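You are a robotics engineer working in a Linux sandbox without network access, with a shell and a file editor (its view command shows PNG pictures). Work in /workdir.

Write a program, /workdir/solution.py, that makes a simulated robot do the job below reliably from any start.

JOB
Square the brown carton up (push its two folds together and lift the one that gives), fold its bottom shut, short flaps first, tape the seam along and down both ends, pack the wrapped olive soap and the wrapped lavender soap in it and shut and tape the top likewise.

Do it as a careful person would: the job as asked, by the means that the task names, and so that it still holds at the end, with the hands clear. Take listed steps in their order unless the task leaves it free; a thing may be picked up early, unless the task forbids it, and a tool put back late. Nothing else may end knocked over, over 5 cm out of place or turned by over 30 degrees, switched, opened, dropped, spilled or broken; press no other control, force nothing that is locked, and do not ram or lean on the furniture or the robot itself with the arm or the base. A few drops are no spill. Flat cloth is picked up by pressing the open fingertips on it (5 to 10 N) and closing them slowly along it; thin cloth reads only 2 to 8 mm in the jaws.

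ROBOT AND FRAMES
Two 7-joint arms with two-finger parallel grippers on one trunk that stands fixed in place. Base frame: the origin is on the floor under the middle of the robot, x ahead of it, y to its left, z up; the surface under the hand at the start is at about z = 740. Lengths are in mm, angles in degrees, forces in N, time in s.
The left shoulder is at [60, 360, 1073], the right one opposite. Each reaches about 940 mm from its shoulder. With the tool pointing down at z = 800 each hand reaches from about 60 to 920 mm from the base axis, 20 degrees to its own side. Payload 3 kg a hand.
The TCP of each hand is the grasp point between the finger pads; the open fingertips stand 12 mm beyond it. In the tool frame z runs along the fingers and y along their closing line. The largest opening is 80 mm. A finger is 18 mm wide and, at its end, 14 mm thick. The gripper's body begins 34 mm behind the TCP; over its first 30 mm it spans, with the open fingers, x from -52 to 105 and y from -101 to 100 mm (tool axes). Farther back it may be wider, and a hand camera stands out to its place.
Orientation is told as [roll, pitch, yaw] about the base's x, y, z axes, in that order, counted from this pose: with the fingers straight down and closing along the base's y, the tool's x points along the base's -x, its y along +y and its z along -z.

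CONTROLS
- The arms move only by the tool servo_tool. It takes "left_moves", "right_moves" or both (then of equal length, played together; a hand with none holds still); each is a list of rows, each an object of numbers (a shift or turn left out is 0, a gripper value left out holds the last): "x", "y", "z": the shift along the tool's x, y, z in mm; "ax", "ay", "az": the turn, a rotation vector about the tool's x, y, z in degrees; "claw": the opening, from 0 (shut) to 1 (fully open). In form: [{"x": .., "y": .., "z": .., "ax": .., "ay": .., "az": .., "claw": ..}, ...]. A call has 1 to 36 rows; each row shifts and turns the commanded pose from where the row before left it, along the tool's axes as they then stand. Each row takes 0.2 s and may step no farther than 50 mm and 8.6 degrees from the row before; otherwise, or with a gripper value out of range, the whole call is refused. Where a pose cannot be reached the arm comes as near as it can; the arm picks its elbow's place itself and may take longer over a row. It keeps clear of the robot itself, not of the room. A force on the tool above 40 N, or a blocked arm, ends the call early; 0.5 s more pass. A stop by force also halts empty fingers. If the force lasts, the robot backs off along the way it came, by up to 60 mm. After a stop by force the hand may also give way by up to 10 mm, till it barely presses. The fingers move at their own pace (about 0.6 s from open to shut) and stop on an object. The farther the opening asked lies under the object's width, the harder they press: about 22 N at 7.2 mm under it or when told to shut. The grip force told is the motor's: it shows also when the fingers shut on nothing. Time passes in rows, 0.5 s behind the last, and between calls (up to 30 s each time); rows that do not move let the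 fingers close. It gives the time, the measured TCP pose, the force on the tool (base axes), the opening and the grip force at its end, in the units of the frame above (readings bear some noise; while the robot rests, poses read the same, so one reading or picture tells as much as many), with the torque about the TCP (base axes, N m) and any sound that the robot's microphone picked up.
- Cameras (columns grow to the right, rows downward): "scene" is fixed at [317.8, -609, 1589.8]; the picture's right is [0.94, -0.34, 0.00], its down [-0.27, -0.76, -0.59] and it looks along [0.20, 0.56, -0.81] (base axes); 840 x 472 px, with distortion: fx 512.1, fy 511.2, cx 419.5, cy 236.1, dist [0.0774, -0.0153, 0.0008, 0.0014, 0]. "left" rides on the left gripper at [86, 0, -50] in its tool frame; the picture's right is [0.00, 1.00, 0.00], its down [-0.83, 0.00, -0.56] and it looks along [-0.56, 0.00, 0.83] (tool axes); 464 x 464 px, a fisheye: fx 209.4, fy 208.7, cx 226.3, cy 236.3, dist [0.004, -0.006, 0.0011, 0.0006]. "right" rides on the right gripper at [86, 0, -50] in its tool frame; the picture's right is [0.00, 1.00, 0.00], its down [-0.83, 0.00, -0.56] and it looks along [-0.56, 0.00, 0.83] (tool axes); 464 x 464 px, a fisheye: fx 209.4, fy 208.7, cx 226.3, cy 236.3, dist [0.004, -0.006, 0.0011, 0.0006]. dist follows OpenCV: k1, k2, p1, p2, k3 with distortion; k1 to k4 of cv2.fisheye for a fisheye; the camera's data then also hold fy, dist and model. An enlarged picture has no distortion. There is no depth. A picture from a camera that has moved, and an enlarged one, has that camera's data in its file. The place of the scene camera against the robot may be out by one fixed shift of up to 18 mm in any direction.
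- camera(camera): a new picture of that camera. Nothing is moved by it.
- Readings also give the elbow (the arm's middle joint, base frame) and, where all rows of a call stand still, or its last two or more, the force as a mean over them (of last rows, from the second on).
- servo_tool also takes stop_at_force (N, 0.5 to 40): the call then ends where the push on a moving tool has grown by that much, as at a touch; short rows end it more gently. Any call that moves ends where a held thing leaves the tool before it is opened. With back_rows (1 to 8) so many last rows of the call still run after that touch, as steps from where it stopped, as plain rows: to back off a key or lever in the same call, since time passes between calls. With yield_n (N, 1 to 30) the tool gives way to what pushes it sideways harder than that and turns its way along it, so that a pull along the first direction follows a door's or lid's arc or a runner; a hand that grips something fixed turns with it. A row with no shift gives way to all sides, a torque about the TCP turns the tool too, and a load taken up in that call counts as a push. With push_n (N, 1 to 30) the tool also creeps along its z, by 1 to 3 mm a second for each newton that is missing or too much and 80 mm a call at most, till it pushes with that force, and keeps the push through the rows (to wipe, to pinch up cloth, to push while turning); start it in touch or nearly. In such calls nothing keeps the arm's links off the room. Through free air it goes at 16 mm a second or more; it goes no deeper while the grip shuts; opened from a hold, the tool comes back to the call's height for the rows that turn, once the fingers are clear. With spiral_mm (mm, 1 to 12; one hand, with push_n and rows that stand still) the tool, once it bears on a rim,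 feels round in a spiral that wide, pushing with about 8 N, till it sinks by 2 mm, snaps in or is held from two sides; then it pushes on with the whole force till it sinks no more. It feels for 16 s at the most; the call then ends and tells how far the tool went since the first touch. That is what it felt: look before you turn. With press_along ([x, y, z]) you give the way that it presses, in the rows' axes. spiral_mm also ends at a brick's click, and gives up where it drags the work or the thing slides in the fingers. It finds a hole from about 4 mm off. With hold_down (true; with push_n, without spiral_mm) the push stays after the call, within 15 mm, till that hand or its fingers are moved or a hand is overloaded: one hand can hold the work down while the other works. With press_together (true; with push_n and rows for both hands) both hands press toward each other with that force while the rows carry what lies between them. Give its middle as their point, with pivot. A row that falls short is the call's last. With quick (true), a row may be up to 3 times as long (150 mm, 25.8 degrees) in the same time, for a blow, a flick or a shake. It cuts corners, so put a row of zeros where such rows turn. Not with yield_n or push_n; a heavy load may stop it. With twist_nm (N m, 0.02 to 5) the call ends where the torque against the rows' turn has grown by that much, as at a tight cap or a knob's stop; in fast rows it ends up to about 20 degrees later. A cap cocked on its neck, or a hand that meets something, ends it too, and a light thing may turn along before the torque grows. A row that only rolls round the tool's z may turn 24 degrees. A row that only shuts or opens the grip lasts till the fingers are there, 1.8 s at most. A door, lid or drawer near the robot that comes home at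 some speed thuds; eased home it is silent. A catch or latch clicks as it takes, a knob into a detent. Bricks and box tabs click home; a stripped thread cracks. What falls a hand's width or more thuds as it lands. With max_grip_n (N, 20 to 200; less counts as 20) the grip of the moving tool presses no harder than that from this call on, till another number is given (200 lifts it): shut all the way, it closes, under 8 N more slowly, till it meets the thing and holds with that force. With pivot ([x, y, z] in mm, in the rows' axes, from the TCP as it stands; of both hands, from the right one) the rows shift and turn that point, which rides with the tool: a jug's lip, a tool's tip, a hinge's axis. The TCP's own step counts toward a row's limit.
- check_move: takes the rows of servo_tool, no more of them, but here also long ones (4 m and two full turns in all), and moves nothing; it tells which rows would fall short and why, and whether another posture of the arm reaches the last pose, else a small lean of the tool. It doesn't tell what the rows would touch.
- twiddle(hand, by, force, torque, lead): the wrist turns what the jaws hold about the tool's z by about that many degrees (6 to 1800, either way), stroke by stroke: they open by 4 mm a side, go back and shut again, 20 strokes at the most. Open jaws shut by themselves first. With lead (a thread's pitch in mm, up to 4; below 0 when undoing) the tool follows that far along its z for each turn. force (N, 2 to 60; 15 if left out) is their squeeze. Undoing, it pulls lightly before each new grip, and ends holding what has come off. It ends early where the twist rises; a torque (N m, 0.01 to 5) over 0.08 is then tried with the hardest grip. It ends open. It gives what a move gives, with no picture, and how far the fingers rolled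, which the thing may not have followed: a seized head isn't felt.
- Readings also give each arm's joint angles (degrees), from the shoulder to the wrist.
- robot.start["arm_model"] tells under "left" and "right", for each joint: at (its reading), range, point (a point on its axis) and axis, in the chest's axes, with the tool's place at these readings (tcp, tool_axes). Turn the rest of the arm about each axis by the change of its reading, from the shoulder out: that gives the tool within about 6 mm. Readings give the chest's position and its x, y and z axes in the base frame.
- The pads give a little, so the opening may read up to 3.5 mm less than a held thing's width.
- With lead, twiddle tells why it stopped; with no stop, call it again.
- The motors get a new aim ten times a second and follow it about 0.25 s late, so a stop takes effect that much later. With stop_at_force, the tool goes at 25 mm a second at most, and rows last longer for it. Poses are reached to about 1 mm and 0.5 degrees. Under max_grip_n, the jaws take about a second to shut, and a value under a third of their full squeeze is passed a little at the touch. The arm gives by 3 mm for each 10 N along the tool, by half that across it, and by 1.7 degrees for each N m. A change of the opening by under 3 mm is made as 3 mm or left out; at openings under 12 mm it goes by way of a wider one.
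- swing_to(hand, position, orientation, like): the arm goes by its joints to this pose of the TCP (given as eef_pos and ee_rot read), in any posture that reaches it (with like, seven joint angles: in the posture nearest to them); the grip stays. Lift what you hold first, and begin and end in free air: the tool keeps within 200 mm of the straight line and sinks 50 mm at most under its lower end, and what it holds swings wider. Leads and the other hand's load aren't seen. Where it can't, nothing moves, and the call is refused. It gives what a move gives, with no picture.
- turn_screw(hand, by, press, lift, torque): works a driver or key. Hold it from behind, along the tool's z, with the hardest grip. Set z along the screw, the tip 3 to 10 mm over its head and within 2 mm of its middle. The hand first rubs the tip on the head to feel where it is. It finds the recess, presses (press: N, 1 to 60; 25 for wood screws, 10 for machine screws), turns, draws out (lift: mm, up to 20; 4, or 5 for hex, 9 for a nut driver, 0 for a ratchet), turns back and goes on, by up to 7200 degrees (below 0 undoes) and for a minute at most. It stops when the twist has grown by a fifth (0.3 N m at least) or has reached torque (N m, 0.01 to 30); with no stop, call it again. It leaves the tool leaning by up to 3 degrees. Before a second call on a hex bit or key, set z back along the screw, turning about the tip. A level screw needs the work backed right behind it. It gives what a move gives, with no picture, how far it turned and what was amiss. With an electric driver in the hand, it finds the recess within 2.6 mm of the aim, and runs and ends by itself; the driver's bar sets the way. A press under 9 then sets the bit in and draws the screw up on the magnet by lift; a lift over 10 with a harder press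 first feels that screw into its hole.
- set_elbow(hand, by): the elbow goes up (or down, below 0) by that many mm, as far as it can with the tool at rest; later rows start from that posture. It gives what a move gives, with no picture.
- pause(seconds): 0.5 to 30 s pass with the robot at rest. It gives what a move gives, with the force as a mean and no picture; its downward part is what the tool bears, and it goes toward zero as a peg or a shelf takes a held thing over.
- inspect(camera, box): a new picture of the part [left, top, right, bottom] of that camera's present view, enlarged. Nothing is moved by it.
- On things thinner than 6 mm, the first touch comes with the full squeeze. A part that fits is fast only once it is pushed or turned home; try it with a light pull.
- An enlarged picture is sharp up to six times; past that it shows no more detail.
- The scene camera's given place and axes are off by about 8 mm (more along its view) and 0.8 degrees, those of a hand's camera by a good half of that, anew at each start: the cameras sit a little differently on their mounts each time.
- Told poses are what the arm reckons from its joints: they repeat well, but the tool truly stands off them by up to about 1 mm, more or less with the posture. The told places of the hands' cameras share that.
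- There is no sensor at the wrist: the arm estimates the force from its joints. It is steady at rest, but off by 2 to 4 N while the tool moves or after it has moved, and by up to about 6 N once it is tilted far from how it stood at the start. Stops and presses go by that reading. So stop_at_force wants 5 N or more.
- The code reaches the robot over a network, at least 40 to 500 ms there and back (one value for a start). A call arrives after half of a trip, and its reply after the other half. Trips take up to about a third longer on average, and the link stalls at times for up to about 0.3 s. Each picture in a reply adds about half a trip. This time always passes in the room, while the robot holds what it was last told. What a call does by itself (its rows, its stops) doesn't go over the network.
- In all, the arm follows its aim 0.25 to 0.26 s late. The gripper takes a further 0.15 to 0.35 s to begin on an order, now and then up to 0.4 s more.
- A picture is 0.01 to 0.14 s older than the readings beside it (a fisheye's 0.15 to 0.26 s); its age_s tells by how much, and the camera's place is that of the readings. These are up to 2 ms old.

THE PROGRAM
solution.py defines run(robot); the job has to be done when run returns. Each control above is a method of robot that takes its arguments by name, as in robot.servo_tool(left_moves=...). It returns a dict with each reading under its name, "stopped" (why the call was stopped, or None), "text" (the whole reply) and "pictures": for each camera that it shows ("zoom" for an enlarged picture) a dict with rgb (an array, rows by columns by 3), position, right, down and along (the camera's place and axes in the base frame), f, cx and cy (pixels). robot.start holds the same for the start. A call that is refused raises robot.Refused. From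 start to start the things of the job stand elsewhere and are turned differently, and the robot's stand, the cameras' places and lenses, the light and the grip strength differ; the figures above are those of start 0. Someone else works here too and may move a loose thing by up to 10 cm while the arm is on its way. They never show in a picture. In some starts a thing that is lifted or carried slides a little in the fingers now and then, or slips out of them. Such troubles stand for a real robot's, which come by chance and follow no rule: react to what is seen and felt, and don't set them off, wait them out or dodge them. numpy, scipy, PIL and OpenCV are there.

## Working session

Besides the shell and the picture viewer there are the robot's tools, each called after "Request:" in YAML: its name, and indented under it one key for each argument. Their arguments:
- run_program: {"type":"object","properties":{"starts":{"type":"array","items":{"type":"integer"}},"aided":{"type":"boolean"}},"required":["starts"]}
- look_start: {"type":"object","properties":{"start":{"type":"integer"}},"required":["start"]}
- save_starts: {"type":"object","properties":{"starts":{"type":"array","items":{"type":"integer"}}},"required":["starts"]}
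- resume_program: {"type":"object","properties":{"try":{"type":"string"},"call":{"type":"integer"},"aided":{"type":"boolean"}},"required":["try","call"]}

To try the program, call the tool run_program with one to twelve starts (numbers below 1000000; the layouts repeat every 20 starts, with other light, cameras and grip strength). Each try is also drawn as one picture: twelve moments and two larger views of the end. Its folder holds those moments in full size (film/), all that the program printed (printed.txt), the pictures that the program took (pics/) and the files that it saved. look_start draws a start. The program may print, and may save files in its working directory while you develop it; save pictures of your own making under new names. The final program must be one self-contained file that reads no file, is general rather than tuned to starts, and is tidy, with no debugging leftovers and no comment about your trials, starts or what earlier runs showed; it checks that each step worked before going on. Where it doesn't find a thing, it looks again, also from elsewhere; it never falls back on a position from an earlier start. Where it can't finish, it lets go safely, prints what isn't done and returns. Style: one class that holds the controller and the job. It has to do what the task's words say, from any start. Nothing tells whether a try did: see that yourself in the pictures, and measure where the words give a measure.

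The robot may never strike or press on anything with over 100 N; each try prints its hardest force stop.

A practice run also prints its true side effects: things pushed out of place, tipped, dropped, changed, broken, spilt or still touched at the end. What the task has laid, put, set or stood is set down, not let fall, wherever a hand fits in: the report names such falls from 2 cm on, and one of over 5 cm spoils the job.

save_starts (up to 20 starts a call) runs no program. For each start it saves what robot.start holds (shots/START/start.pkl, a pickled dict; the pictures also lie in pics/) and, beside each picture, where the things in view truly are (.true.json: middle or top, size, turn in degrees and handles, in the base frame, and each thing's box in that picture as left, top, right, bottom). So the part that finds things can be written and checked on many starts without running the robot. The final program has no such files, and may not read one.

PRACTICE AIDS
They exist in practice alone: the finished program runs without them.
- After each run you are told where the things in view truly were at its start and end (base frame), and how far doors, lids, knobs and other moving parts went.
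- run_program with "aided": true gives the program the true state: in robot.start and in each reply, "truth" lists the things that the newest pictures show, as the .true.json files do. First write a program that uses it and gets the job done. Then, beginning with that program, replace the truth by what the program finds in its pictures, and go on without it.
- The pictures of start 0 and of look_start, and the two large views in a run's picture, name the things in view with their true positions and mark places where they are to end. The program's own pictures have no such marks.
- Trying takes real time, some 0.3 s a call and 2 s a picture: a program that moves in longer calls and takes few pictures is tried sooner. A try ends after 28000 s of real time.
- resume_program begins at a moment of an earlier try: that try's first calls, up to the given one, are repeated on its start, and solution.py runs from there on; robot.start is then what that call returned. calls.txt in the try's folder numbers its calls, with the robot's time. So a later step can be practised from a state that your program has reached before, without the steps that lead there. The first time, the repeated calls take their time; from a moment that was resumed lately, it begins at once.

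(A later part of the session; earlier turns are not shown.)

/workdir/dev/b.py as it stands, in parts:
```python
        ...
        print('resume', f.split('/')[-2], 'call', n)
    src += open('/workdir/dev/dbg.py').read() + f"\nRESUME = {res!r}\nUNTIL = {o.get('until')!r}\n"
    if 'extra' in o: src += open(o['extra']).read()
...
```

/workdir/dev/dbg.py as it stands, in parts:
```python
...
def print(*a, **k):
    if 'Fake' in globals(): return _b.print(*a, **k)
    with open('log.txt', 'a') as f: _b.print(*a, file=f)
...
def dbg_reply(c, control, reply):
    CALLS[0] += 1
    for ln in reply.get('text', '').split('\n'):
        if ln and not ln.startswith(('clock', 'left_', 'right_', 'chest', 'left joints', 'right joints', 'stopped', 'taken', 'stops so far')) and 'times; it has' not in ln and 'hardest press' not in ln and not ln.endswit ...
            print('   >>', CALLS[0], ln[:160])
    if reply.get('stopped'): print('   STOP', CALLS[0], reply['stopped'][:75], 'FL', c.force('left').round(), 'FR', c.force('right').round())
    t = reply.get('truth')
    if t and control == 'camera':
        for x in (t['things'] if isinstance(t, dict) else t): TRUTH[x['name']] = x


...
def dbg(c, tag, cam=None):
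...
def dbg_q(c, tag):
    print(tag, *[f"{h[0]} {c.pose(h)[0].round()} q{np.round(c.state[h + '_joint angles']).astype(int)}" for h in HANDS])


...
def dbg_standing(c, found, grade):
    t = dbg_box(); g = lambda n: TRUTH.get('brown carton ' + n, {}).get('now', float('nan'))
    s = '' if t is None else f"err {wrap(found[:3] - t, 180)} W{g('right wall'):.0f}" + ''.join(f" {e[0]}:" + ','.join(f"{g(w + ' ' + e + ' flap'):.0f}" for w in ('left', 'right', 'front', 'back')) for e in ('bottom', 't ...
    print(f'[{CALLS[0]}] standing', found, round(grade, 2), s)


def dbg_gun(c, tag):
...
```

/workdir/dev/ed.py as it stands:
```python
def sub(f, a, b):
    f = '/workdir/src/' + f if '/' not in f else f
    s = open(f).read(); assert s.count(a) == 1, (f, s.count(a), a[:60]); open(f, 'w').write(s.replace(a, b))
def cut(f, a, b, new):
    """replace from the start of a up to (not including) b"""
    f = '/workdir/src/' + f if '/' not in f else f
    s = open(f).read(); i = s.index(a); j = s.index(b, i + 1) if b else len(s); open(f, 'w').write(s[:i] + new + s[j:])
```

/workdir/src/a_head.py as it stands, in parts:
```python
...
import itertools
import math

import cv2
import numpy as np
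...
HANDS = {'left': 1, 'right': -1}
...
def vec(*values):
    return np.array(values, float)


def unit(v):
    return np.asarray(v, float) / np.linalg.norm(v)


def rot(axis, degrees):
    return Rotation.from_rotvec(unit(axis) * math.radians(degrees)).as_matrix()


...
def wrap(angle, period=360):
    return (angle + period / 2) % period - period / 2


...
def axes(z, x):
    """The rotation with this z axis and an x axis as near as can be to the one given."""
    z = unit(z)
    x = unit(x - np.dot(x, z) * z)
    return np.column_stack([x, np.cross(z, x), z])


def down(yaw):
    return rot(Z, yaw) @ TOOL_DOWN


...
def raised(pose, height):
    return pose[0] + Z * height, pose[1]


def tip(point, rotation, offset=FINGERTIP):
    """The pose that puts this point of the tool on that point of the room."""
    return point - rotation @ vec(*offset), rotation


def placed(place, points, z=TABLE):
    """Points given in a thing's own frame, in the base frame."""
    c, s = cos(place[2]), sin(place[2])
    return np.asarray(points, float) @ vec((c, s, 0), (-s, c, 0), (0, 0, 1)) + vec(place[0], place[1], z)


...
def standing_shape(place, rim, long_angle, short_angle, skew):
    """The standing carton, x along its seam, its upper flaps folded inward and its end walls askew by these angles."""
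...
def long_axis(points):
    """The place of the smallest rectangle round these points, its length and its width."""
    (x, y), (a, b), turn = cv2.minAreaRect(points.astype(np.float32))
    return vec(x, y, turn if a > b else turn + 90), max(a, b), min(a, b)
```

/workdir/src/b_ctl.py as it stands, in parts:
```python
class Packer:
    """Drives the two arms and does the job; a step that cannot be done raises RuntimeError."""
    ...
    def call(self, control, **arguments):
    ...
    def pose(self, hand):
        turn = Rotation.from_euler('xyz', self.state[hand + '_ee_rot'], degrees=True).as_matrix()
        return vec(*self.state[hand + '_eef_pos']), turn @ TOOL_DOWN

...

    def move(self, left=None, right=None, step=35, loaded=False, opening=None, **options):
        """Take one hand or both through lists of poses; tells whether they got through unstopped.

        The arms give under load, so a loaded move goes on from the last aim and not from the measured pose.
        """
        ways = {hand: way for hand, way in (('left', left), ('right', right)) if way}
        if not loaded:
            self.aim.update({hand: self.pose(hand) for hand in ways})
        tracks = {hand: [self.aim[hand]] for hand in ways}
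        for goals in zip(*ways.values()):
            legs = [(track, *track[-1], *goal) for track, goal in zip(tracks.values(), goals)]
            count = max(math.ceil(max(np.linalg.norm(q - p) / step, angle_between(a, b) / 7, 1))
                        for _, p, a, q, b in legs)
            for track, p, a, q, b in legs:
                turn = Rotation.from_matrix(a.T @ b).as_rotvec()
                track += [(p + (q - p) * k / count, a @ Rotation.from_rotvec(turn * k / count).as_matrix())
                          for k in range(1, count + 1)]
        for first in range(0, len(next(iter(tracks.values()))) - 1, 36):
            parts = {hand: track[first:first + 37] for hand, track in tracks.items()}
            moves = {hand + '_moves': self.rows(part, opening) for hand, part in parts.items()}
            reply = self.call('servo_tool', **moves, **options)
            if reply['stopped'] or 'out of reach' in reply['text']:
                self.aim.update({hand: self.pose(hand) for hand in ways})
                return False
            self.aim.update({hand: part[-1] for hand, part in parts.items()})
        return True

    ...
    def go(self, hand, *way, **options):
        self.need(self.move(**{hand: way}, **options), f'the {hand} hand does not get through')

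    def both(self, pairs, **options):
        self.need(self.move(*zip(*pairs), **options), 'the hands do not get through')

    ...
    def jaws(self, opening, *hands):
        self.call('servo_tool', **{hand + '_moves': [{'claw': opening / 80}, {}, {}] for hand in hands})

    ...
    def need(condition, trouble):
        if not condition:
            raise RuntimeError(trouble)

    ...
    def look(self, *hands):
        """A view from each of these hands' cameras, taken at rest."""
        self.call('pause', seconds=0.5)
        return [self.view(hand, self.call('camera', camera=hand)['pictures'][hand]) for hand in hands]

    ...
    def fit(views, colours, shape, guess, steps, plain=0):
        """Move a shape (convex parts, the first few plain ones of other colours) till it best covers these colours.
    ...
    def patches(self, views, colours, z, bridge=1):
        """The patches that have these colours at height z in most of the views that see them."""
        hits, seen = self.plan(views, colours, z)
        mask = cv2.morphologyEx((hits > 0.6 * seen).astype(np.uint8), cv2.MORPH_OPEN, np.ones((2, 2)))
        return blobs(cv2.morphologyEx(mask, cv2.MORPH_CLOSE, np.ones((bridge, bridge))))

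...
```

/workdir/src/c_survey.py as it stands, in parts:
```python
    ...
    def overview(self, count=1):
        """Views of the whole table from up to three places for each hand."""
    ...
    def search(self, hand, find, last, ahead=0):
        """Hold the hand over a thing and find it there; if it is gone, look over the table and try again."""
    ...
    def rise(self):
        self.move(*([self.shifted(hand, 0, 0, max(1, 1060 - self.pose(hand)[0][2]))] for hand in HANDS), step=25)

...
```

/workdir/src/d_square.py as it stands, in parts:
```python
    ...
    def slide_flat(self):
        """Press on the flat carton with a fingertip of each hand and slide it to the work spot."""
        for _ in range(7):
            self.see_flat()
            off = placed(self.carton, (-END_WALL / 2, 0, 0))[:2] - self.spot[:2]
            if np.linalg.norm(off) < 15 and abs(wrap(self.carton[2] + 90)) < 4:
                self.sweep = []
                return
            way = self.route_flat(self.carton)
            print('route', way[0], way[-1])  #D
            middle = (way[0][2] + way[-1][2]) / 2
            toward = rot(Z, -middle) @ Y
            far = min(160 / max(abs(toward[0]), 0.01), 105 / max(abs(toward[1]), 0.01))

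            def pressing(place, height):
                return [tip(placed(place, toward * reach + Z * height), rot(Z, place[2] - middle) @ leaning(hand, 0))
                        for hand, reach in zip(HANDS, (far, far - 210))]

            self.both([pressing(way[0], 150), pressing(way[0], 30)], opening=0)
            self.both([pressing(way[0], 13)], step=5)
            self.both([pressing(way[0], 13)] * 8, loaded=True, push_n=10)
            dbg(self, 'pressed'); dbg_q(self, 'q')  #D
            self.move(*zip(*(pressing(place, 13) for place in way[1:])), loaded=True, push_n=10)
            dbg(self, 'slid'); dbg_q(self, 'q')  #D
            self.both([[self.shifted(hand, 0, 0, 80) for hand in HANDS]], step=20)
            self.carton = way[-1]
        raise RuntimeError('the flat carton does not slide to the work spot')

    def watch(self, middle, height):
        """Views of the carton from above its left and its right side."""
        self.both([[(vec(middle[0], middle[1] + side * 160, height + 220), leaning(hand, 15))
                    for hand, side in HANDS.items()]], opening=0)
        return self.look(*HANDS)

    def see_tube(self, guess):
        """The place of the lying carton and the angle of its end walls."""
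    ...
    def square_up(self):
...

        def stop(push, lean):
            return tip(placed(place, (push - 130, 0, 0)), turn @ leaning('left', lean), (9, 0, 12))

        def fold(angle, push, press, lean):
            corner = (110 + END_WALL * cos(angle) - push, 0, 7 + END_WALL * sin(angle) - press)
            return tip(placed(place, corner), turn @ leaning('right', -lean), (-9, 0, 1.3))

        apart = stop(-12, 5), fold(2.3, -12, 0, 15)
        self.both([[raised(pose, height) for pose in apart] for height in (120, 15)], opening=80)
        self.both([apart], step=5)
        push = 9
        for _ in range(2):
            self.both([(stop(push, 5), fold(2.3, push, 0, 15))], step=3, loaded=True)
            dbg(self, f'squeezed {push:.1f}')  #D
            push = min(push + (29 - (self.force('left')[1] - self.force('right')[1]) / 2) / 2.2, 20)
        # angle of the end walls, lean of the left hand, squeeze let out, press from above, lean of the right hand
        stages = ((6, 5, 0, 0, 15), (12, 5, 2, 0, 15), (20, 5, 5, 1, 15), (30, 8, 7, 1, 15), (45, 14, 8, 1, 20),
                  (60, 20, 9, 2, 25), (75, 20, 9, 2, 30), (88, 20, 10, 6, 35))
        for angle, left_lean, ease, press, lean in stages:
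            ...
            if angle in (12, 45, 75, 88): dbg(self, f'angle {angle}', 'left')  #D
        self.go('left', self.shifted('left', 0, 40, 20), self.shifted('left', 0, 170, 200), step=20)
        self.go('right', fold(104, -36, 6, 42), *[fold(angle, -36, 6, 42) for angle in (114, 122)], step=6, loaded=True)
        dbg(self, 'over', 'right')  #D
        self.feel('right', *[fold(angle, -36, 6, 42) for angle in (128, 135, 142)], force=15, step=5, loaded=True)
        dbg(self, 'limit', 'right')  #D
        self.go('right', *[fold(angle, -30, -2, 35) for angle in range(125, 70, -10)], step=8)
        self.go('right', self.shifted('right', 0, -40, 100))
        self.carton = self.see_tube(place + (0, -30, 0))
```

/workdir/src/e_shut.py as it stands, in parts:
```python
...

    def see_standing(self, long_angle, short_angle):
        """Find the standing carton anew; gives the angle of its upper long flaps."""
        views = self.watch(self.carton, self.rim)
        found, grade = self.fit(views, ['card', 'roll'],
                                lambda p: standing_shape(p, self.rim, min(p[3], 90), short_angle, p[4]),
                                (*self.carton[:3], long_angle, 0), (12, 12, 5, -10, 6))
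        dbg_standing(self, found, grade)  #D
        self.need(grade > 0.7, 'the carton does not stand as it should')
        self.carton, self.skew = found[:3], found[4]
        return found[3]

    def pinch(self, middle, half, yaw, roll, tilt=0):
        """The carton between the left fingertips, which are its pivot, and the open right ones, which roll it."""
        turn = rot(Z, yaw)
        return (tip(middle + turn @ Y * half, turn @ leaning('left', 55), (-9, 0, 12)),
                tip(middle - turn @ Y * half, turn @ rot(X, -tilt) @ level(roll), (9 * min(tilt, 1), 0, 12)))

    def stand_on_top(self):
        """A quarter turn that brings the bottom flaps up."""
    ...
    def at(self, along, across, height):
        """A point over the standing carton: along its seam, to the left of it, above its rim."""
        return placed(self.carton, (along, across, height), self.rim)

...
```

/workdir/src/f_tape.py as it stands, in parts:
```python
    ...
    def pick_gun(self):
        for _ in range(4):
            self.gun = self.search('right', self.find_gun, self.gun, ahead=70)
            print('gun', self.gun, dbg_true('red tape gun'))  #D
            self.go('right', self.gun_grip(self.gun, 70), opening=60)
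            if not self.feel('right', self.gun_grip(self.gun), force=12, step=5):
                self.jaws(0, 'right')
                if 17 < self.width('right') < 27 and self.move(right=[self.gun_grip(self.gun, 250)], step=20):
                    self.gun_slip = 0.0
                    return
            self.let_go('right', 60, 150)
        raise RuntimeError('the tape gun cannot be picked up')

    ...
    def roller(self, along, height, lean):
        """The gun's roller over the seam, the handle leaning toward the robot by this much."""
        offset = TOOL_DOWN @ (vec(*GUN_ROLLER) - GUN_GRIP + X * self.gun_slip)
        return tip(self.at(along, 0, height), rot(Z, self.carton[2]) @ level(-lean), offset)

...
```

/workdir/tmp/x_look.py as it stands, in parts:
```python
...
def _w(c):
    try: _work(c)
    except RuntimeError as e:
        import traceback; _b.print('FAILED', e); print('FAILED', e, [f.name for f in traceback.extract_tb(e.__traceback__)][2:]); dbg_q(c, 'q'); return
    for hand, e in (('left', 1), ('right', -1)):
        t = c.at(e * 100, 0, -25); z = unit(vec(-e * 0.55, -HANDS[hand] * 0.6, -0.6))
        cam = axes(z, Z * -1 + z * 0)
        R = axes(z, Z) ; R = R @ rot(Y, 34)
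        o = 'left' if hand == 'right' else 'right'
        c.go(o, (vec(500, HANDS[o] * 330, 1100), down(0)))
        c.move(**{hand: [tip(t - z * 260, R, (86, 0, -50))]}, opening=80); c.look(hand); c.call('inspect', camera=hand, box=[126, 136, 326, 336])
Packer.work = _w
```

```bash
cd /workdir; python3 - <<'EOF'
exec(open('dev/ed.py').read())
sub('a_head.py', "import math\n", "import math\nimport re\n")
sub('b_ctl.py', "step=35, loaded=False, opening=None, **options):", "step=35, loaded=False, opening=None, again=True, **options):")
sub('b_ctl.py', '''        The arms give under load, so a loaded move goes on from the last aim and not from the measured pose.
''', '''        The arms give under load, so a loaded move goes on from the last aim and not from the measured pose.
        A jolt may trip the force limit, so after such a stop the rest of the way is tried once more, slowly.
''')
sub('b_ctl.py', '''                self.aim.update({hand: self.pose(hand) for hand in ways})
                return False
''', '''                self.aim.update({hand: self.pose(hand) for hand in ways})
                jolt = re.search(r'row (\\d+).*passed its limit', reply['stopped'] or '')
                if not jolt or not again or 'stop_at_force' in options:
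                    return False
                rest = {hand: track[first + int(jolt[1]) - 1:] for hand, track in tracks.items()}
                return self.move(**rest, step=min(step, 6), opening=opening, again=False, **options)
''')
sub('/workdir/dev/dbg.py', "reply['stopped'][:75]", "reply['stopped'][:300 if 'limit' in reply['stopped'] else 75]")
# squaring
sub('d_square.py', '''        def stop(push, lean):
            return tip(placed(place, (push - 130, 0, 0)),''', '''        def stop(push, lean):
            return tip(placed(place, (push - 130, 0, 0.8 * (lean - 5))),''')
sub('d_square.py', "        self.both([apart], step=5)\n", "        self.both([[raised(pose, 3) for pose in apart]], step=5)\n        self.both([apart], step=0.6, loaded=True)\n")
sub('d_square.py', "        self.carton = self.see_tube(place + (0, -30, 0))\n", "        self.carton = self.see_tube(place + (0, -30, 0))\n        self.need(self.carton[3] > 70, 'the carton does not stay square')\n")
cut('e_shut.py', "    def see_standing", "    def pinch", '''    def see_standing(self, long_angle, short_angle):
        """Find the standing carton anew; gives the angle of its upper long flaps."""
        for _ in range(3):
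            views = self.watch(self.carton, self.rim)
            found, grade = self.fit(views, ['card', 'roll'],
                                    lambda p: standing_shape(p, self.rim, min(p[3], 90), short_angle, p[4]),
                                    (*self.carton[:3], long_angle, 0), (12, 12, 5, -10, 6))
            dbg_standing(self, found, grade)  #D
            if grade > 0.8:
                self.carton, self.skew = found[:3], found[4]
                return found[3]
            self.rise()
            for patch in self.patches(self.overview(2), ['card', 'roll'], self.rim, bridge=4)[:1]:
                x, y, yaw = long_axis(patch)[0]
                self.carton = vec(x, y, self.carton[2] + wrap(yaw - self.carton[2], 180))
        raise RuntimeError('the carton does not stand as it should')

''')
sub('f_tape.py', "                self.jaws(0, 'right')\n", "                self.jaws(0, 'right')\n                print('grip', self.state['right_grip_force']); self.call('camera', camera='right')  #D\n")
sub('f_tape.py', "        dbg_q(self, 'q')  #D\n        self.go('right', self.roller(145", "        dbg_q(self, 'q'); dbg_gun(self, 'start')  #D\n        self.go('right', self.roller(145")
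s = open('tmp/x_look.py').read()
s = s[:s.index("    for hand, e in")] + "Packer.work = _w\n" + '''
_tape = Packer.tape
def _t(c):
    _tape(c)
    for hand, e in (('left', 1), ('right', -1)):
        t = c.at(e * 100, 0, -25); z = unit(vec(-e * 0.55, -HANDS[hand] * 0.6, -0.6))
        R = axes(z, Z) @ rot(Y, 34)
        o = 'left' if hand == 'right' else 'right'
        c.go(o, (vec(500, HANDS[o] * 330, 1100), down(0)))
        print('tapelook', c.move(**{hand: [tip(t - z * 260, R, (86, 0, -50))]}, opening=80)); dbg_q(c, 'q'); c.look(hand); c.call('inspect', camera=hand, box=[126, 136, 326, 336])
    c.watch(c.carton, c.rim)
_t.__name__ = 'tape'
Packer.tape = _t
'''
open('tmp/x_look.py', 'w').write(s)
EOF
cat tmp/x_look.py | head -12; python3 dev/b.py extra=tmp/x_look.py
```

```text
_work = Packer.work
def _w(c):
    try: _work(c)
    except RuntimeError as e:
        import traceback; _b.print('FAILED', e); print('FAILED', e, [f.name for f in traceback.extract_tb(e.__traceback__)][2:]); dbg_q(c, 'q'); return
Packer.work = _w

_tape = Packer.tape
def _t(c):
    _tape(c)
```

Request:
run_program:
  starts: [1,3,8,10,12,19]
  aided: true

```text
start 1: the program ran to its end; ended at 391 s after 210 calls; force stops 0; side effects: none; picture: runs/046_start1/film.png
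truly, at the start (base frame, mm): brown carton middle [647.0, -208.0, 742.0], turned 110.0 degrees; wrapped olive soap middle [586.0, 151.0, 760.0], turned 123.0 degrees; brown carton inside top [689.0, -193.0, 818.0], turned 110.0 degrees; wrapped lavender soap middle [733.0, 171.0, 760.0], turned 41.0 degrees; brown carton left top flap middle [579.0, -270.0, 748.0], turned to 0.0 degrees (shut 90.0, open 0.0); brown carton front top flap middle [564.0, -238.0, 742.0], turned to 0.0 degrees (shut 90.0, open 0.0); brown carton right bottom flap middle [664.0, -5.0, 744.0], turned to -0.0 degrees (shut 90.0, open 0.0); brown carton back top flap middle [513.0, -97.0, 751.0], turned to 0.0 degrees (shut 90.0, open 0.0); brown carton right wall middle [584.0, -33.0, 744.0], turned to 2.0 degrees (shut 90.0, open 0.0); brown carton left wall middle [659.0, -241.0, 748.0], turned to 2.0 degrees (shut 90.0, open 0.0); brown carton back bottom flap middle [680.0, -36.0, 751.0], turned to 0.0 degrees (shut 90.0, open 0.0); brown carton right top flap middle [504.0, -63.0, 744.0], turned to -0.0 degrees (shut 90.0, open 0.0); brown carton back wall middle [596.0, -67.0, 751.0], turned to 178.0 degrees (shut 90.0, open 0.0); brown carton left bottom flap middle [739.0, -212.0, 748.0], turned to 0.0 degrees (shut 90.0, open 0.0); brown carton front bottom flap middle [731.0, -177.0, 742.0], turned to 0.0 degrees (shut 90.0, open 0.0)
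truly, at the end (base frame, mm): brown carton middle [561.0, 6.0, 866.0], turned 3.0 degrees; wrapped olive soap middle [587.0, 410.0, 760.0], turned 0.0 degrees; brown carton inside top [557.0, 83.0, 911.0], turned 3.0 degrees; wrapped lavender soap middle [737.0, 310.0, 760.0], turned -1.0 degrees; brown carton left wall middle [449.0, 77.0, 866.0], turned to 87.4 degrees (shut 90.0, open 0.0); brown carton left bottom flap middle [487.0, 77.0, 913.0], turned to 89.8 degrees (shut 90.0, open 0.0); brown carton front bottom flap middle [559.0, 44.0, 917.0], turned to 90.1 degrees (shut 90.0, open 0.0); brown carton left top flap middle [449.0, 77.0, 782.0], turned to 0.1 degrees (shut 90.0, open 0.0); brown carton back bottom flap middle [561.0, 122.0, 917.0], turned to 90.0 degrees (shut 90.0, open 0.0); brown carton front top flap middle [561.0, 6.0, 778.0], turned to 0.3 degrees (shut 90.0, open 0.0); brown carton back wall middle [559.0, 160.0, 866.0], turned to 92.6 degrees (shut 90.0, open 0.0); brown carton right bottom flap middle [634.0, 88.0, 913.0], turned to 89.8 degrees (shut 90.0, open 0.0); brown carton back top flap middle [559.0, 159.0, 778.0], turned to 0.6 degrees (shut 90.0, open 0.0); brown carton right wall middle [672.0, 89.0, 866.0], turned to 87.4 degrees (shut 90.0, open 0.0); brown carton right top flap middle [672.0, 89.0, 782.0], turned to 0.0 degrees (shut 90.0, open 0.0)
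truly, parts that move: brown carton left top flap turns from 90 (shut) to 0 (open) degrees: 0 at the start, 0 to 0.1 on the way, 0.1 at the end; brown carton front top flap turns from 90 (shut) to 0 (open) degrees: 0 at the start, -0.7 to 0.9 on the way, 0.3 at the end; brown carton right bottom flap turns from 90 (shut) to 0 (open) degrees: -0 at the start, -0.1 to 168.1 on the way, 89.8 at the end; brown carton back top flap turns from 90 (shut) to 0 (open) degrees: 0 at the start, 0 to 0.8 on the way, 0.6 at the end; brown carton right wall turns from 90 (shut) to 0 (open) degrees: 2 at the start, 2 to 134.9 on the way, 87.4 at the end; brown carton left wall turns from 90 (shut) to 0 (open) degrees: 2 at the start, 2 to 134.9 on the way, 87.4 at the end; brown carton back bottom flap turns from 90 (shut) to 0 (open) degrees: 0 at the start, -80.8 to 90.3 on the way, 90 at the end; brown carton right top flap turns from 90 (shut) to 0 (open) degrees: -0 at the start, -0 to -0 on the way, 0 at the end
FAILED the hands do not get through

start 3: the program ran to its end; ended at 408 s after 191 calls; force stops 0; side effects: none; picture: runs/046_start3/film.png
truly, at the start (base frame, mm): brown carton middle [635.0, -75.0, 742.0], turned -90.0 degrees; wrapped olive soap middle [596.0, 251.0, 760.0], turned 125.0 degrees; brown carton inside top [590.0, -75.0, 818.0], turned -90.0 degrees; wrapped lavender soap middle [749.0, 149.0, 760.0], turned -112.0 degrees; brown carton back bottom flap middle [546.0, -225.0, 751.0], turned to 0.0 degrees (shut 90.0, open 0.0); brown carton back wall middle [635.0, -225.0, 751.0], turned to 178.0 degrees (shut 90.0, open 0.0); brown carton right bottom flap middle [550.0, -260.0, 744.0], turned to -0.0 degrees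 (shut 90.0, open 0.0); brown carton right wall middle [635.0, -260.0, 744.0], turned to 2.0 degrees (shut 90.0, open 0.0); brown carton front bottom flap middle [546.0, -75.0, 742.0], turned to 0.0 degrees (shut 90.0, open 0.0); brown carton back top flap middle [724.0, -225.0, 751.0], turned to 0.0 degrees (shut 90.0, open 0.0); brown carton left bottom flap middle [550.0, -40.0, 748.0], turned to 0.0 degrees (shut 90.0, open 0.0); brown carton left wall middle [635.0, -40.0, 748.0], turned to 2.0 degrees (shut 90.0, open 0.0); brown carton right top flap middle [720.0, -260.0, 744.0], turned to -0.0 degrees (shut 90.0, open 0.0); brown carton front top flap middle [724.0, -75.0, 742.0], turned to 0.0 degrees (shut 90.0, open 0.0); brown carton left top flap middle [720.0, -40.0, 748.0], turned to 0.0 degrees (shut 90.0, open 0.0); red tape gun middle [689.0, -486.0, 769.0], turned 10.0 degrees
truly, at the end (base frame, mm): brown carton middle [552.0, 14.0, 866.0], turned 2.0 degrees; wrapped olive soap middle [697.0, 310.0, 760.0], turned 0.0 degrees; brown carton inside top [550.0, 90.0, 911.0], turned 2.0 degrees; wrapped lavender soap middle [755.0, 399.0, 760.0], turned 180.0 degrees; brown carton left wall middle [441.0, 87.0, 866.0], turned to 87.4 degrees (shut 90.0, open 0.0); brown carton left bottom flap middle [479.0, 87.0, 913.0], turned to 90.2 degrees (shut 90.0, open 0.0); brown carton front bottom flap middle [551.0, 52.0, 917.0], turned to 90.3 degrees (shut 90.0, open 0.0); brown carton left top flap middle [441.0, 87.0, 782.0], turned to 0.0 degrees (shut 90.0, open 0.0); brown carton back bottom flap middle [555.0, 129.0, 917.0], turned to 90.3 degrees (shut 90.0, open 0.0); brown carton front top flap middle [552.0, 14.0, 778.0], turned to 0.7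 degrees (shut 90.0, open 0.0); brown carton back wall middle [554.0, 167.0, 866.0], turned to 92.6 degrees (shut 90.0, open 0.0); brown carton right bottom flap middle [627.0, 94.0, 913.0], turned to 91.1 degrees (shut 90.0, open 0.0); brown carton back top flap middle [554.0, 167.0, 778.0], turned to 0.6 degrees (shut 90.0, open 0.0); brown carton right wall middle [665.0, 94.0, 866.0], turned to 87.4 degrees (shut 90.0, open 0.0); brown carton right top flap middle [665.0, 93.0, 782.0], turned to -0.0 degrees (shut 90.0, open 0.0)
truly, parts that move: brown carton back bottom flap turns from 90 (shut) to 0 (open) degrees: 0 at the start, -82.6 to 90.3 on the way, 90.3 at the end; brown carton back wall turns from 90 (shut) to 0 (open) degrees: 178 at the start, 45 to 178 on the way, 92.6 at the end; brown carton right bottom flap turns from 90 (shut) to 0 (open) degrees: -0 at the start, -0 to 168.7 on the way, 91.1 at the end; brown carton right wall turns from 90 (shut) to 0 (open) degrees: 2 at the start, 2 to 135 on the way, 87.4 at the end; brown carton front bottom flap turns from 90 (shut) to 0 (open) degrees: 0 at the start, -81.4 to 90.3 on the way, 90.3 at the end; brown carton back top flap turns from 90 (shut) to 0 (open) degrees: 0 at the start, -0.4 to 0.7 on the way, 0.6 at the end; brown carton left bottom flap turns from 90 (shut) to 0 (open) degrees: 0 at the start, 0 to 168.1 on the way, 90.2 at the end; brown carton left wall turns from 90 (shut) to 0 (open) degrees: 2 at the start, 2 to 135 on the way, 87.4 at the end
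FAILED the hands do not get through

start 8: the program ran to its end; ended at 348 s after 192 calls; force stops 0; side effects: none; picture: runs/046_start8/film.png
truly, at the start (base frame, mm): brown carton middle [482.0, -224.0, 742.0], turned -104.0 degrees; wrapped olive soap middle [336.0, 56.0, 760.0], turned -75.0 degrees; brown carton inside top [438.0, -214.0, 818.0], turned -104.0 degrees; wrapped lavender soap middle [468.0, 101.0, 760.0], turned -117.0 degrees; brown carton back top flap middle [533.0, -391.0, 751.0], turned to 0.0 degrees (shut 90.0, open 0.0); brown carton back wall middle [446.0, -370.0, 751.0], turned to 178.0 degrees (shut 90.0, open 0.0); brown carton back bottom flap middle [360.0, -349.0, 751.0], turned to 0.0 degrees (shut 90.0, open 0.0); brown carton front top flap middle [568.0, -245.0, 742.0], turned to 0.0 degrees (shut 90.0, open 0.0); brown carton left top flap middle [573.0, -210.0, 748.0], turned to 0.0 degrees (shut 90.0, open 0.0); brown carton left wall middle [490.0, -190.0, 748.0], turned to 2.0 degrees (shut 90.0, open 0.0); brown carton front bottom flap middle [395.0, -203.0, 742.0], turned to 0.0 degrees (shut 90.0, open 0.0); brown carton left bottom flap middle [408.0, -170.0, 748.0], turned to 0.0 degrees (shut 90.0, open 0.0); leaflet middle [794.0, -300.0, 873.0], turned -90.0 degrees; red tape gun middle [489.0, -636.0, 769.0], turned 10.0 degrees
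truly, at the end (base frame, mm): brown carton middle [553.0, 15.0, 866.0], turned 4.0 degrees; wrapped olive soap middle [693.0, 319.0, 760.0], turned 180.0 degrees; brown carton inside top [548.0, 92.0, 911.0], turned 4.0 degrees; wrapped lavender soap middle [430.0, 320.0, 760.0], turned 0.0 degrees; brown carton left wall middle [439.0, 86.0, 866.0], turned to 87.7 degrees (shut 90.0, open 0.0); brown carton left bottom flap middle [478.0, 86.0, 913.0], turned to 89.7 degrees (shut 90.0, open 0.0); brown carton front bottom flap middle [550.0, 54.0, 917.0], turned to 90.0 degrees (shut 90.0, open 0.0); brown carton left top flap middle [439.0, 86.0, 782.0], turned to 0.0 degrees (shut 90.0, open 0.0); brown carton back bottom flap middle [552.0, 131.0, 917.0], turned to 90.0 degrees (shut 90.0, open 0.0); brown carton front top flap middle [553.0, 16.0, 778.0], turned to 0.6 degrees (shut 90.0, open 0.0); brown carton back wall middle [549.0, 169.0, 866.0], turned to 92.3 degrees (shut 90.0, open 0.0); brown carton right bottom flap middle [624.0, 98.0, 913.0], turned to 89.7 degrees (shut 90.0, open 0.0); brown carton back top flap middle [549.0, 168.0, 778.0], turned to 1.3 degrees (shut 90.0, open 0.0); brown carton right wall middle [663.0, 99.0, 866.0], turned to 87.7 degrees (shut 90.0, open 0.0)
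truly, parts that move: brown carton back top flap turns from 90 (shut) to 0 (open) degrees: 0 at the start, -0.2 to 1.4 on the way, 1.3 at the end; brown carton back wall turns from 90 (shut) to 0 (open) degrees: 178 at the start, 45.1 to 178 on the way, 92.3 at the end; brown carton back bottom flap turns from 90 (shut) to 0 (open) degrees: 0 at the start, -83 to 90.3 on the way, 90 at the end; brown carton front top flap turns from 90 (shut) to 0 (open) degrees: 0 at the start, 0 to 0.7 on the way, 0.6 at the end; brown carton left top flap turns from 90 (shut) to 0 (open) degrees: 0 at the start, 0 to 0 on the way, 0 at the end; brown carton left wall turns from 90 (shut) to 0 (open) degrees: 2 at the start, 2 to 134.9 on the way, 87.7 at the end; brown carton front bottom flap turns from 90 (shut) to 0 (open) degrees: 0 at the start, -81.3 to 90.3 on the way, 90 at the end; brown carton left bottom flap turns from 90 (shut) to 0 (open) degrees: 0 at the start, 0 to 166.3 on the way, 89.7 at the end
FAILED the hands do not get through

start 10: the program ran to its end; ended at 376 s after 205 calls; force stops 0; side effects: none; picture: runs/046_start10/film.png
truly, at the start (base frame, mm): brown carton middle [629.0, -208.0, 742.0], turned -24.0 degrees; wrapped olive soap middle [597.0, 107.0, 760.0], turned -73.0 degrees; brown carton inside top [611.0, -249.0, 818.0], turned -24.0 degrees; wrapped lavender soap middle [708.0, 37.0, 760.0], turned -80.0 degrees; brown carton left bottom flap middle [563.0, -272.0, 748.0], turned to 0.0 degrees (shut 90.0, open 0.0); brown carton front bottom flap middle [593.0, -289.0, 742.0], turned to 0.0 degrees (shut 90.0, open 0.0); brown carton left wall middle [597.0, -194.0, 748.0], turned to 2.0 degrees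 (shut 90.0, open 0.0); brown carton back bottom flap middle [730.0, -350.0, 751.0], turned to 0.0 degrees (shut 90.0, open 0.0); brown carton left top flap middle [631.0, -116.0, 748.0], turned to 0.0 degrees (shut 90.0, open 0.0); brown carton front top flap middle [665.0, -127.0, 742.0], turned to 0.0 degrees (shut 90.0, open 0.0); brown carton back wall middle [766.0, -269.0, 751.0], turned to 178.0 degrees (shut 90.0, open 0.0); brown carton back top flap middle [802.0, -188.0, 751.0], turned to 0.0 degrees (shut 90.0, open 0.0); red tape gun middle [689.0, -636.0, 769.0], turned 10.0 degrees
truly, at the end (base frame, mm): brown carton middle [187.0, 356.0, 155.0], turned 100.0 degrees; wrapped olive soap middle [694.0, 303.0, 760.0], turned 178.0 degrees; wrapped lavender soap middle [710.0, 380.0, 760.0], turned -180.0 degrees; red tape gun middle [698.0, -636.0, 769.0], turned 10.0 degrees
truly, parts that move: brown carton left bottom flap turns from 90 (shut) to 0 (open) degrees: 0 at the start, 0 to 167.9 on the way, 87.9 at the end; brown carton front bottom flap turns from 90 (shut) to 0 (open) degrees: 0 at the start, -81.9 to 90.3 on the way, 51.6 at the end; brown carton left wall turns from 90 (shut) to 0 (open) degrees: 2 at the start, 2 to 135 on the way, 88.9 at the end; brown carton back bottom flap turns from 90 (shut) to 0 (open) degrees: 0 at the start, -83.1 to 90.3 on the way, 51.6 at the end; brown carton left top flap turns from 90 (shut) to 0 (open) degrees: 0 at the start, 0 to 0.4 on the way, 0.3 at the end; brown carton front top flap turns from 90 (shut) to 0 (open) degrees: 0 at the start, 0 to 0.8 on the way, 0.4 at the end; brown carton back wall turns from 90 (shut) to 0 (open) degrees: 178 at the start, 45 to 178 on the way, 91.1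 at the end; brown carton back top flap turns from 90 (shut) to 0 (open) degrees: 0 at the start, 0 to 1 on the way, 1 at the end
FAILED the hands do not get through

start 12: the program ran to its end; ended at 463 s after 206 calls; force stops 0; side effects: none; picture: runs/046_start12/film.png
truly, at the start (base frame, mm): brown carton middle [481.0, -221.0, 742.0], turned -87.0 degrees; wrapped olive soap middle [437.0, -49.0, 760.0], turned -1.0 degrees; brown carton inside top [437.0, -223.0, 818.0], turned -87.0 degrees; wrapped lavender soap middle [634.0, 20.0, 760.0], turned 136.0 degrees; brown carton back top flap middle [579.0, -365.0, 751.0], turned to 0.0 degrees (shut 90.0, open 0.0); brown carton back wall middle [490.0, -370.0, 751.0], turned to 178.0 degrees (shut 90.0, open 0.0); red tape gun middle [589.0, -586.0, 769.0], turned 10.0 degrees; brown carton back bottom flap middle [402.0, -376.0, 751.0], turned to 0.0 degrees (shut 90.0, open 0.0); brown carton front top flap middle [570.0, -215.0, 742.0], turned to 0.0 degrees (shut 90.0, open 0.0); brown carton left top flap middle [564.0, -180.0, 748.0], turned to 0.0 degrees (shut 90.0, open 0.0); brown carton left wall middle [479.0, -186.0, 748.0], turned to 2.0 degrees (shut 90.0, open 0.0); brown carton front bottom flap middle [393.0, -226.0, 742.0], turned to 0.0 degrees (shut 90.0, open 0.0); brown carton left bottom flap middle [395.0, -191.0, 748.0], turned to 0.0 degrees (shut 90.0, open 0.0); leaflet middle [878.0, -207.0, 873.0], turned -85.0 degrees
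truly, at the end (base frame, mm): brown carton middle [546.0, 13.0, 866.0], turned 4.0 degrees; wrapped olive soap middle [425.0, 320.0, 760.0], turned -1.0 degrees; brown carton inside top [541.0, 90.0, 911.0], turned 4.0 degrees; wrapped lavender soap middle [694.0, 320.0, 760.0], turned 178.0 degrees; brown carton left wall middle [432.0, 83.0, 866.0], turned to 87.4 degrees (shut 90.0, open 0.0); brown carton left bottom flap middle [471.0, 84.0, 912.0], turned to 92.3 degrees (shut 90.0, open 0.0); brown carton front bottom flap middle [543.0, 51.0, 917.0], turned to 90.1 degrees (shut 90.0, open 0.0); brown carton left top flap middle [432.0, 83.0, 782.0], turned to 0.0 degrees (shut 90.0, open 0.0); brown carton back bottom flap middle [545.0, 129.0, 917.0], turned to 90.0 degrees (shut 90.0, open 0.0); brown carton front top flap middle [546.0, 14.0, 778.0], turned to 1.0 degrees (shut 90.0, open 0.0); brown carton back wall middle [542.0, 167.0, 866.0], turned to 92.6 degrees (shut 90.0, open 0.0); brown carton right bottom flap middle [617.0, 97.0, 912.0], turned to 91.2 degrees (shut 90.0, open 0.0); brown carton back top flap middle [542.0, 166.0, 778.0], turned to 1.3 degrees (shut 90.0, open 0.0); brown carton right wall middle [656.0, 98.0, 866.0], turned to 87.4 degrees (shut 90.0, open 0.0)
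truly, parts that move: brown carton back top flap turns from 90 (shut) to 0 (open) degrees: 0 at the start, -0.3 to 1.3 on the way, 1.3 at the end; brown carton back wall turns from 90 (shut) to 0 (open) degrees: 178 at the start, 45.2 to 178 on the way, 92.6 at the end; brown carton back bottom flap turns from 90 (shut) to 0 (open) degrees: 0 at the start, -82.4 to 90.3 on the way, 90 at the end; brown carton front top flap turns from 90 (shut) to 0 (open) degrees: 0 at the start, 0 to 1.3 on the way, 1 at the end; brown carton left top flap turns from 90 (shut) to 0 (open) degrees: 0 at the start, 0 to 0 on the way, 0 at the end; brown carton left wall turns from 90 (shut) to 0 (open) degrees: 2 at the start, 2 to 134.8 on the way, 87.4 at the end; brown carton front bottom flap turns from 90 (shut) to 0 (open) degrees: 0 at the start, -82.5 to 90.4 on the way, 90.1 at the end; brown carton left bottom flap turns from 90 (shut) to 0 (open) degrees: 0 at the start, 0 to 169.2 on the way, 92.3 at the end
FAILED the hands do not get through

start 19: the program ran to its end; ended at 383 s after 191 calls; force stops 0; side effects: none; picture: runs/046_start19/film.png
truly, at the start (base frame, mm): brown carton middle [343.0, -6.0, 742.0], turned -92.0 degrees; wrapped olive soap middle [578.0, 201.0, 760.0], turned 100.0 degrees; brown carton inside top [298.0, -4.0, 818.0], turned -92.0 degrees; wrapped lavender soap middle [444.0, 174.0, 760.0], turned -167.0 degrees; brown carton back top flap middle [425.0, -159.0, 751.0], turned to 0.0 degrees (shut 90.0, open 0.0); brown carton front top flap middle [432.0, -9.0, 742.0], turned to 0.0 degrees (shut 90.0, open 0.0); brown carton left top flap middle [429.0, 26.0, 748.0], turned to 0.0 degrees (shut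 90.0, open 0.0); brown carton back wall middle [337.0, -155.0, 751.0], turned to 178.0 degrees (shut 90.0, open 0.0); leaflet middle [829.0, -21.0, 873.0], turned -75.0 degrees; brown carton left wall middle [344.0, 30.0, 748.0], turned to 2.0 degrees (shut 90.0, open 0.0); brown carton back bottom flap middle [248.0, -152.0, 751.0], turned to 0.0 degrees (shut 90.0, open 0.0); red tape gun middle [489.0, -486.0, 769.0], turned 10.0 degrees; brown carton front bottom flap middle [254.0, -2.0, 742.0], turned to 0.0 degrees (shut 90.0, open 0.0); brown carton left bottom flap middle [260.0, 33.0, 748.0], turned to 0.0 degrees (shut 90.0, open 0.0)
truly, at the end (base frame, mm): brown carton middle [466.0, 93.0, 866.0], turned 3.0 degrees; wrapped olive soap middle [756.0, 399.0, 760.0], turned 0.0 degrees; brown carton inside top [462.0, 169.0, 911.0], turned 3.0 degrees; wrapped lavender soap middle [623.0, 399.0, 760.0], turned -179.0 degrees; brown carton left bottom flap middle [392.0, 164.0, 913.0], turned to 90.0 degrees (shut 90.0, open 0.0); brown carton back bottom flap middle [466.0, 208.0, 917.0], turned to 90.3 degrees (shut 90.0, open 0.0); brown carton left wall middle [353.0, 164.0, 866.0], turned to 87.4 degrees (shut 90.0, open 0.0); brown carton front bottom flap middle [464.0, 131.0, 917.0], turned to 90.3 degrees (shut 90.0, open 0.0); brown carton right bottom flap middle [539.0, 175.0, 912.0], turned to 91.4 degrees (shut 90.0, open 0.0); brown carton back wall middle [464.0, 246.0, 866.0], turned to 92.6 degrees (shut 90.0, open 0.0); brown carton left top flap middle [353.0, 164.0, 782.0], turned to 0.0 degrees (shut 90.0, open 0.0); brown carton front top flap middle [466.0, 93.0, 778.0], turned to 0.3 degrees (shut 90.0, open 0.0); brown carton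 right wall middle [577.0, 175.0, 866.0], turned to 87.4 degrees (shut 90.0, open 0.0); brown carton back top flap middle [464.0, 245.0, 778.0], turned to 1.3 degrees (shut 90.0, open 0.0); brown carton right top flap middle [577.0, 175.0, 782.0], turned to 0.0 degrees (shut 90.0, open 0.0)
truly, parts that move: brown carton back top flap turns from 90 (shut) to 0 (open) degrees: 0 at the start, 0 to 1.3 on the way, 1.3 at the end; brown carton front top flap turns from 90 (shut) to 0 (open) degrees: 0 at the start, 0 to 0.9 on the way, 0.3 at the end; brown carton left top flap turns from 90 (shut) to 0 (open) degrees: 0 at the start, 0 to 0 on the way, 0 at the end; brown carton back wall turns from 90 (shut) to 0 (open) degrees: 178 at the start, 45.2 to 178 on the way, 92.6 at the end; brown carton left wall turns from 90 (shut) to 0 (open) degrees: 2 at the start, 2 to 134.8 on the way, 87.4 at the end; brown carton back bottom flap turns from 90 (shut) to 0 (open) degrees: 0 at the start, -82.7 to 90.3 on the way, 90.3 at the end; brown carton front bottom flap turns from 90 (shut) to 0 (open) degrees: 0 at the start, -82.8 to 90.3 on the way, 90.3 at the end; brown carton left bottom flap turns from 90 (shut) to 0 (open) degrees: 0 at the start, 0 to 167.1 on the way, 90 at the end
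FAILED the hands do not get through
```

```bash
cd /workdir; for d in runs/046*; do echo "## $d"; grep -E 'FAILED|passed its|leant on|reach|thud|grip|left the' $d/log.txt | cut -c1-260; grep '^==' $d/log.txt | tail -1; done
```

```text
## runs/046_start1
grip 41.7
   >> 201 left hand out of reach, approached as far as the arm can: row 12 (row 12: the arm is stretched; short by 9.0 mm and 4.0 degrees)
   >> 210 right hand out of reach, approached as far as the arm can: row 2 (row 2: joint 2, 5 at its end (1 is at the shoulder); short by 8.0 mm and 4.0 degrees)
FAILED the hands do not get through ['_t', 'watch', 'both', 'need']
== 9 fold_long_flaps call 153
## runs/046_start10
grip 41.2
   >> 174 heard: snap, thud
[175] end true [-102.3   -0.2    5.6] in-hand [-5.7  1.   0.2] turn 0.3 pitch 1.4 FR [ 2.  4. -5.] FL [-1.  2.  2.] w 22.0 thud rip snap
[179] leant true [-95.6  -0.   12.2] in-hand [-5.2  0.9  0.2] turn 0.3 pitch 1.6 FR [ 2.  5. -3.] FL [-1.  0.  3.] w 22.0 thud rip snap
[181] near wall true [-115.5   -0.6  -53.8] in-hand [-5.4  2.3 -0. ] turn 0.8 pitch 1.6 FR [ 2.  4. -4.] FL [-1.  1.  2.] w 22.0 thud rip snap
[183] cut true [-117.3   -1.3  -57.1] in-hand [-5.1  1.6 -0.4] turn 0.6 pitch 1.1 FR [ 2.  4. -6.] FL [-2.  1.  2.] w 22.0 thud rip snap
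   >> 205 left hand out of reach, approached as far as the arm can: row 13 (row 13: the arm is stretched; short by 32.0 mm and 3.0 degrees)
FAILED the hands do not get through ['_t', 'tape', 'see_standing', 'watch', 'both', 'need']
== 9 fold_long_flaps call 135
## runs/046_start12
   STOP 38 stopped in row 20 (left hand): the held thing left the tool; the commanded  FL [-0.  1. -1.] FR [-2.  1. -3.]
grip 27.9
   >> 197 left hand out of reach, approached as far as the arm can: row 14 (row 14: the arm is stretched; short by 13.0 mm and 7.0 degrees)
   >> 206 right hand out of reach, approached as far as the arm can: row 2 (row 2: joint 2, 5 at its end (1 is at the shoulder); short by 5.0 mm and 2.0 degrees)
FAILED the hands do not get through ['_t', 'watch', 'both', 'need']
== 9 fold_long_flaps call 149
## runs/046_start19
grip 37.7
   >> 187 right hand out of reach, approached as far as the arm can: row 18 (row 18: joint 5 at its end (1 is at the shoulder); short by 15.0 mm and 5.0 degrees)
   >> 191 right hand out of reach, approached as far as the arm can: row 1 (row 1: joint 5 at its end (1 is at the shoulder); short by 8.0 mm and 6.0 degrees)
FAILED the hands do not get through ['_t', 'watch', 'both', 'need']
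== 9 fold_long_flaps call 134
## runs/046_start3
grip 28.1
   >> 182 left hand out of reach, approached as far as the arm can: row 12 (row 12: the arm is stretched; short by 4.0 mm and 2.0 degrees)
   >> 191 right hand out of reach, approached as far as the arm can: row 2 (row 2: joint 2, 5 at its end (1 is at the shoulder); short by 7.0 mm and 3.0 degrees)
FAILED the hands do not get through ['_t', 'watch', 'both', 'need']
== 9 fold_long_flaps call 134
## runs/046_start8
grip 30.8
   >> 183 left hand out of reach, approached as far as the arm can: row 13 (row 13: the arm is stretched; short by 14.0 mm and 7.0 degrees)
   >> 192 right hand out of reach, approached as far as the arm can: row 2 (row 2: joint 2, 5 at its end (1 is at the shoulder); short by 7.0 mm and 3.0 degrees)
FAILED the hands do not get through ['_t', 'watch', 'both', 'need']
== 9 fold_long_flaps call 135
```

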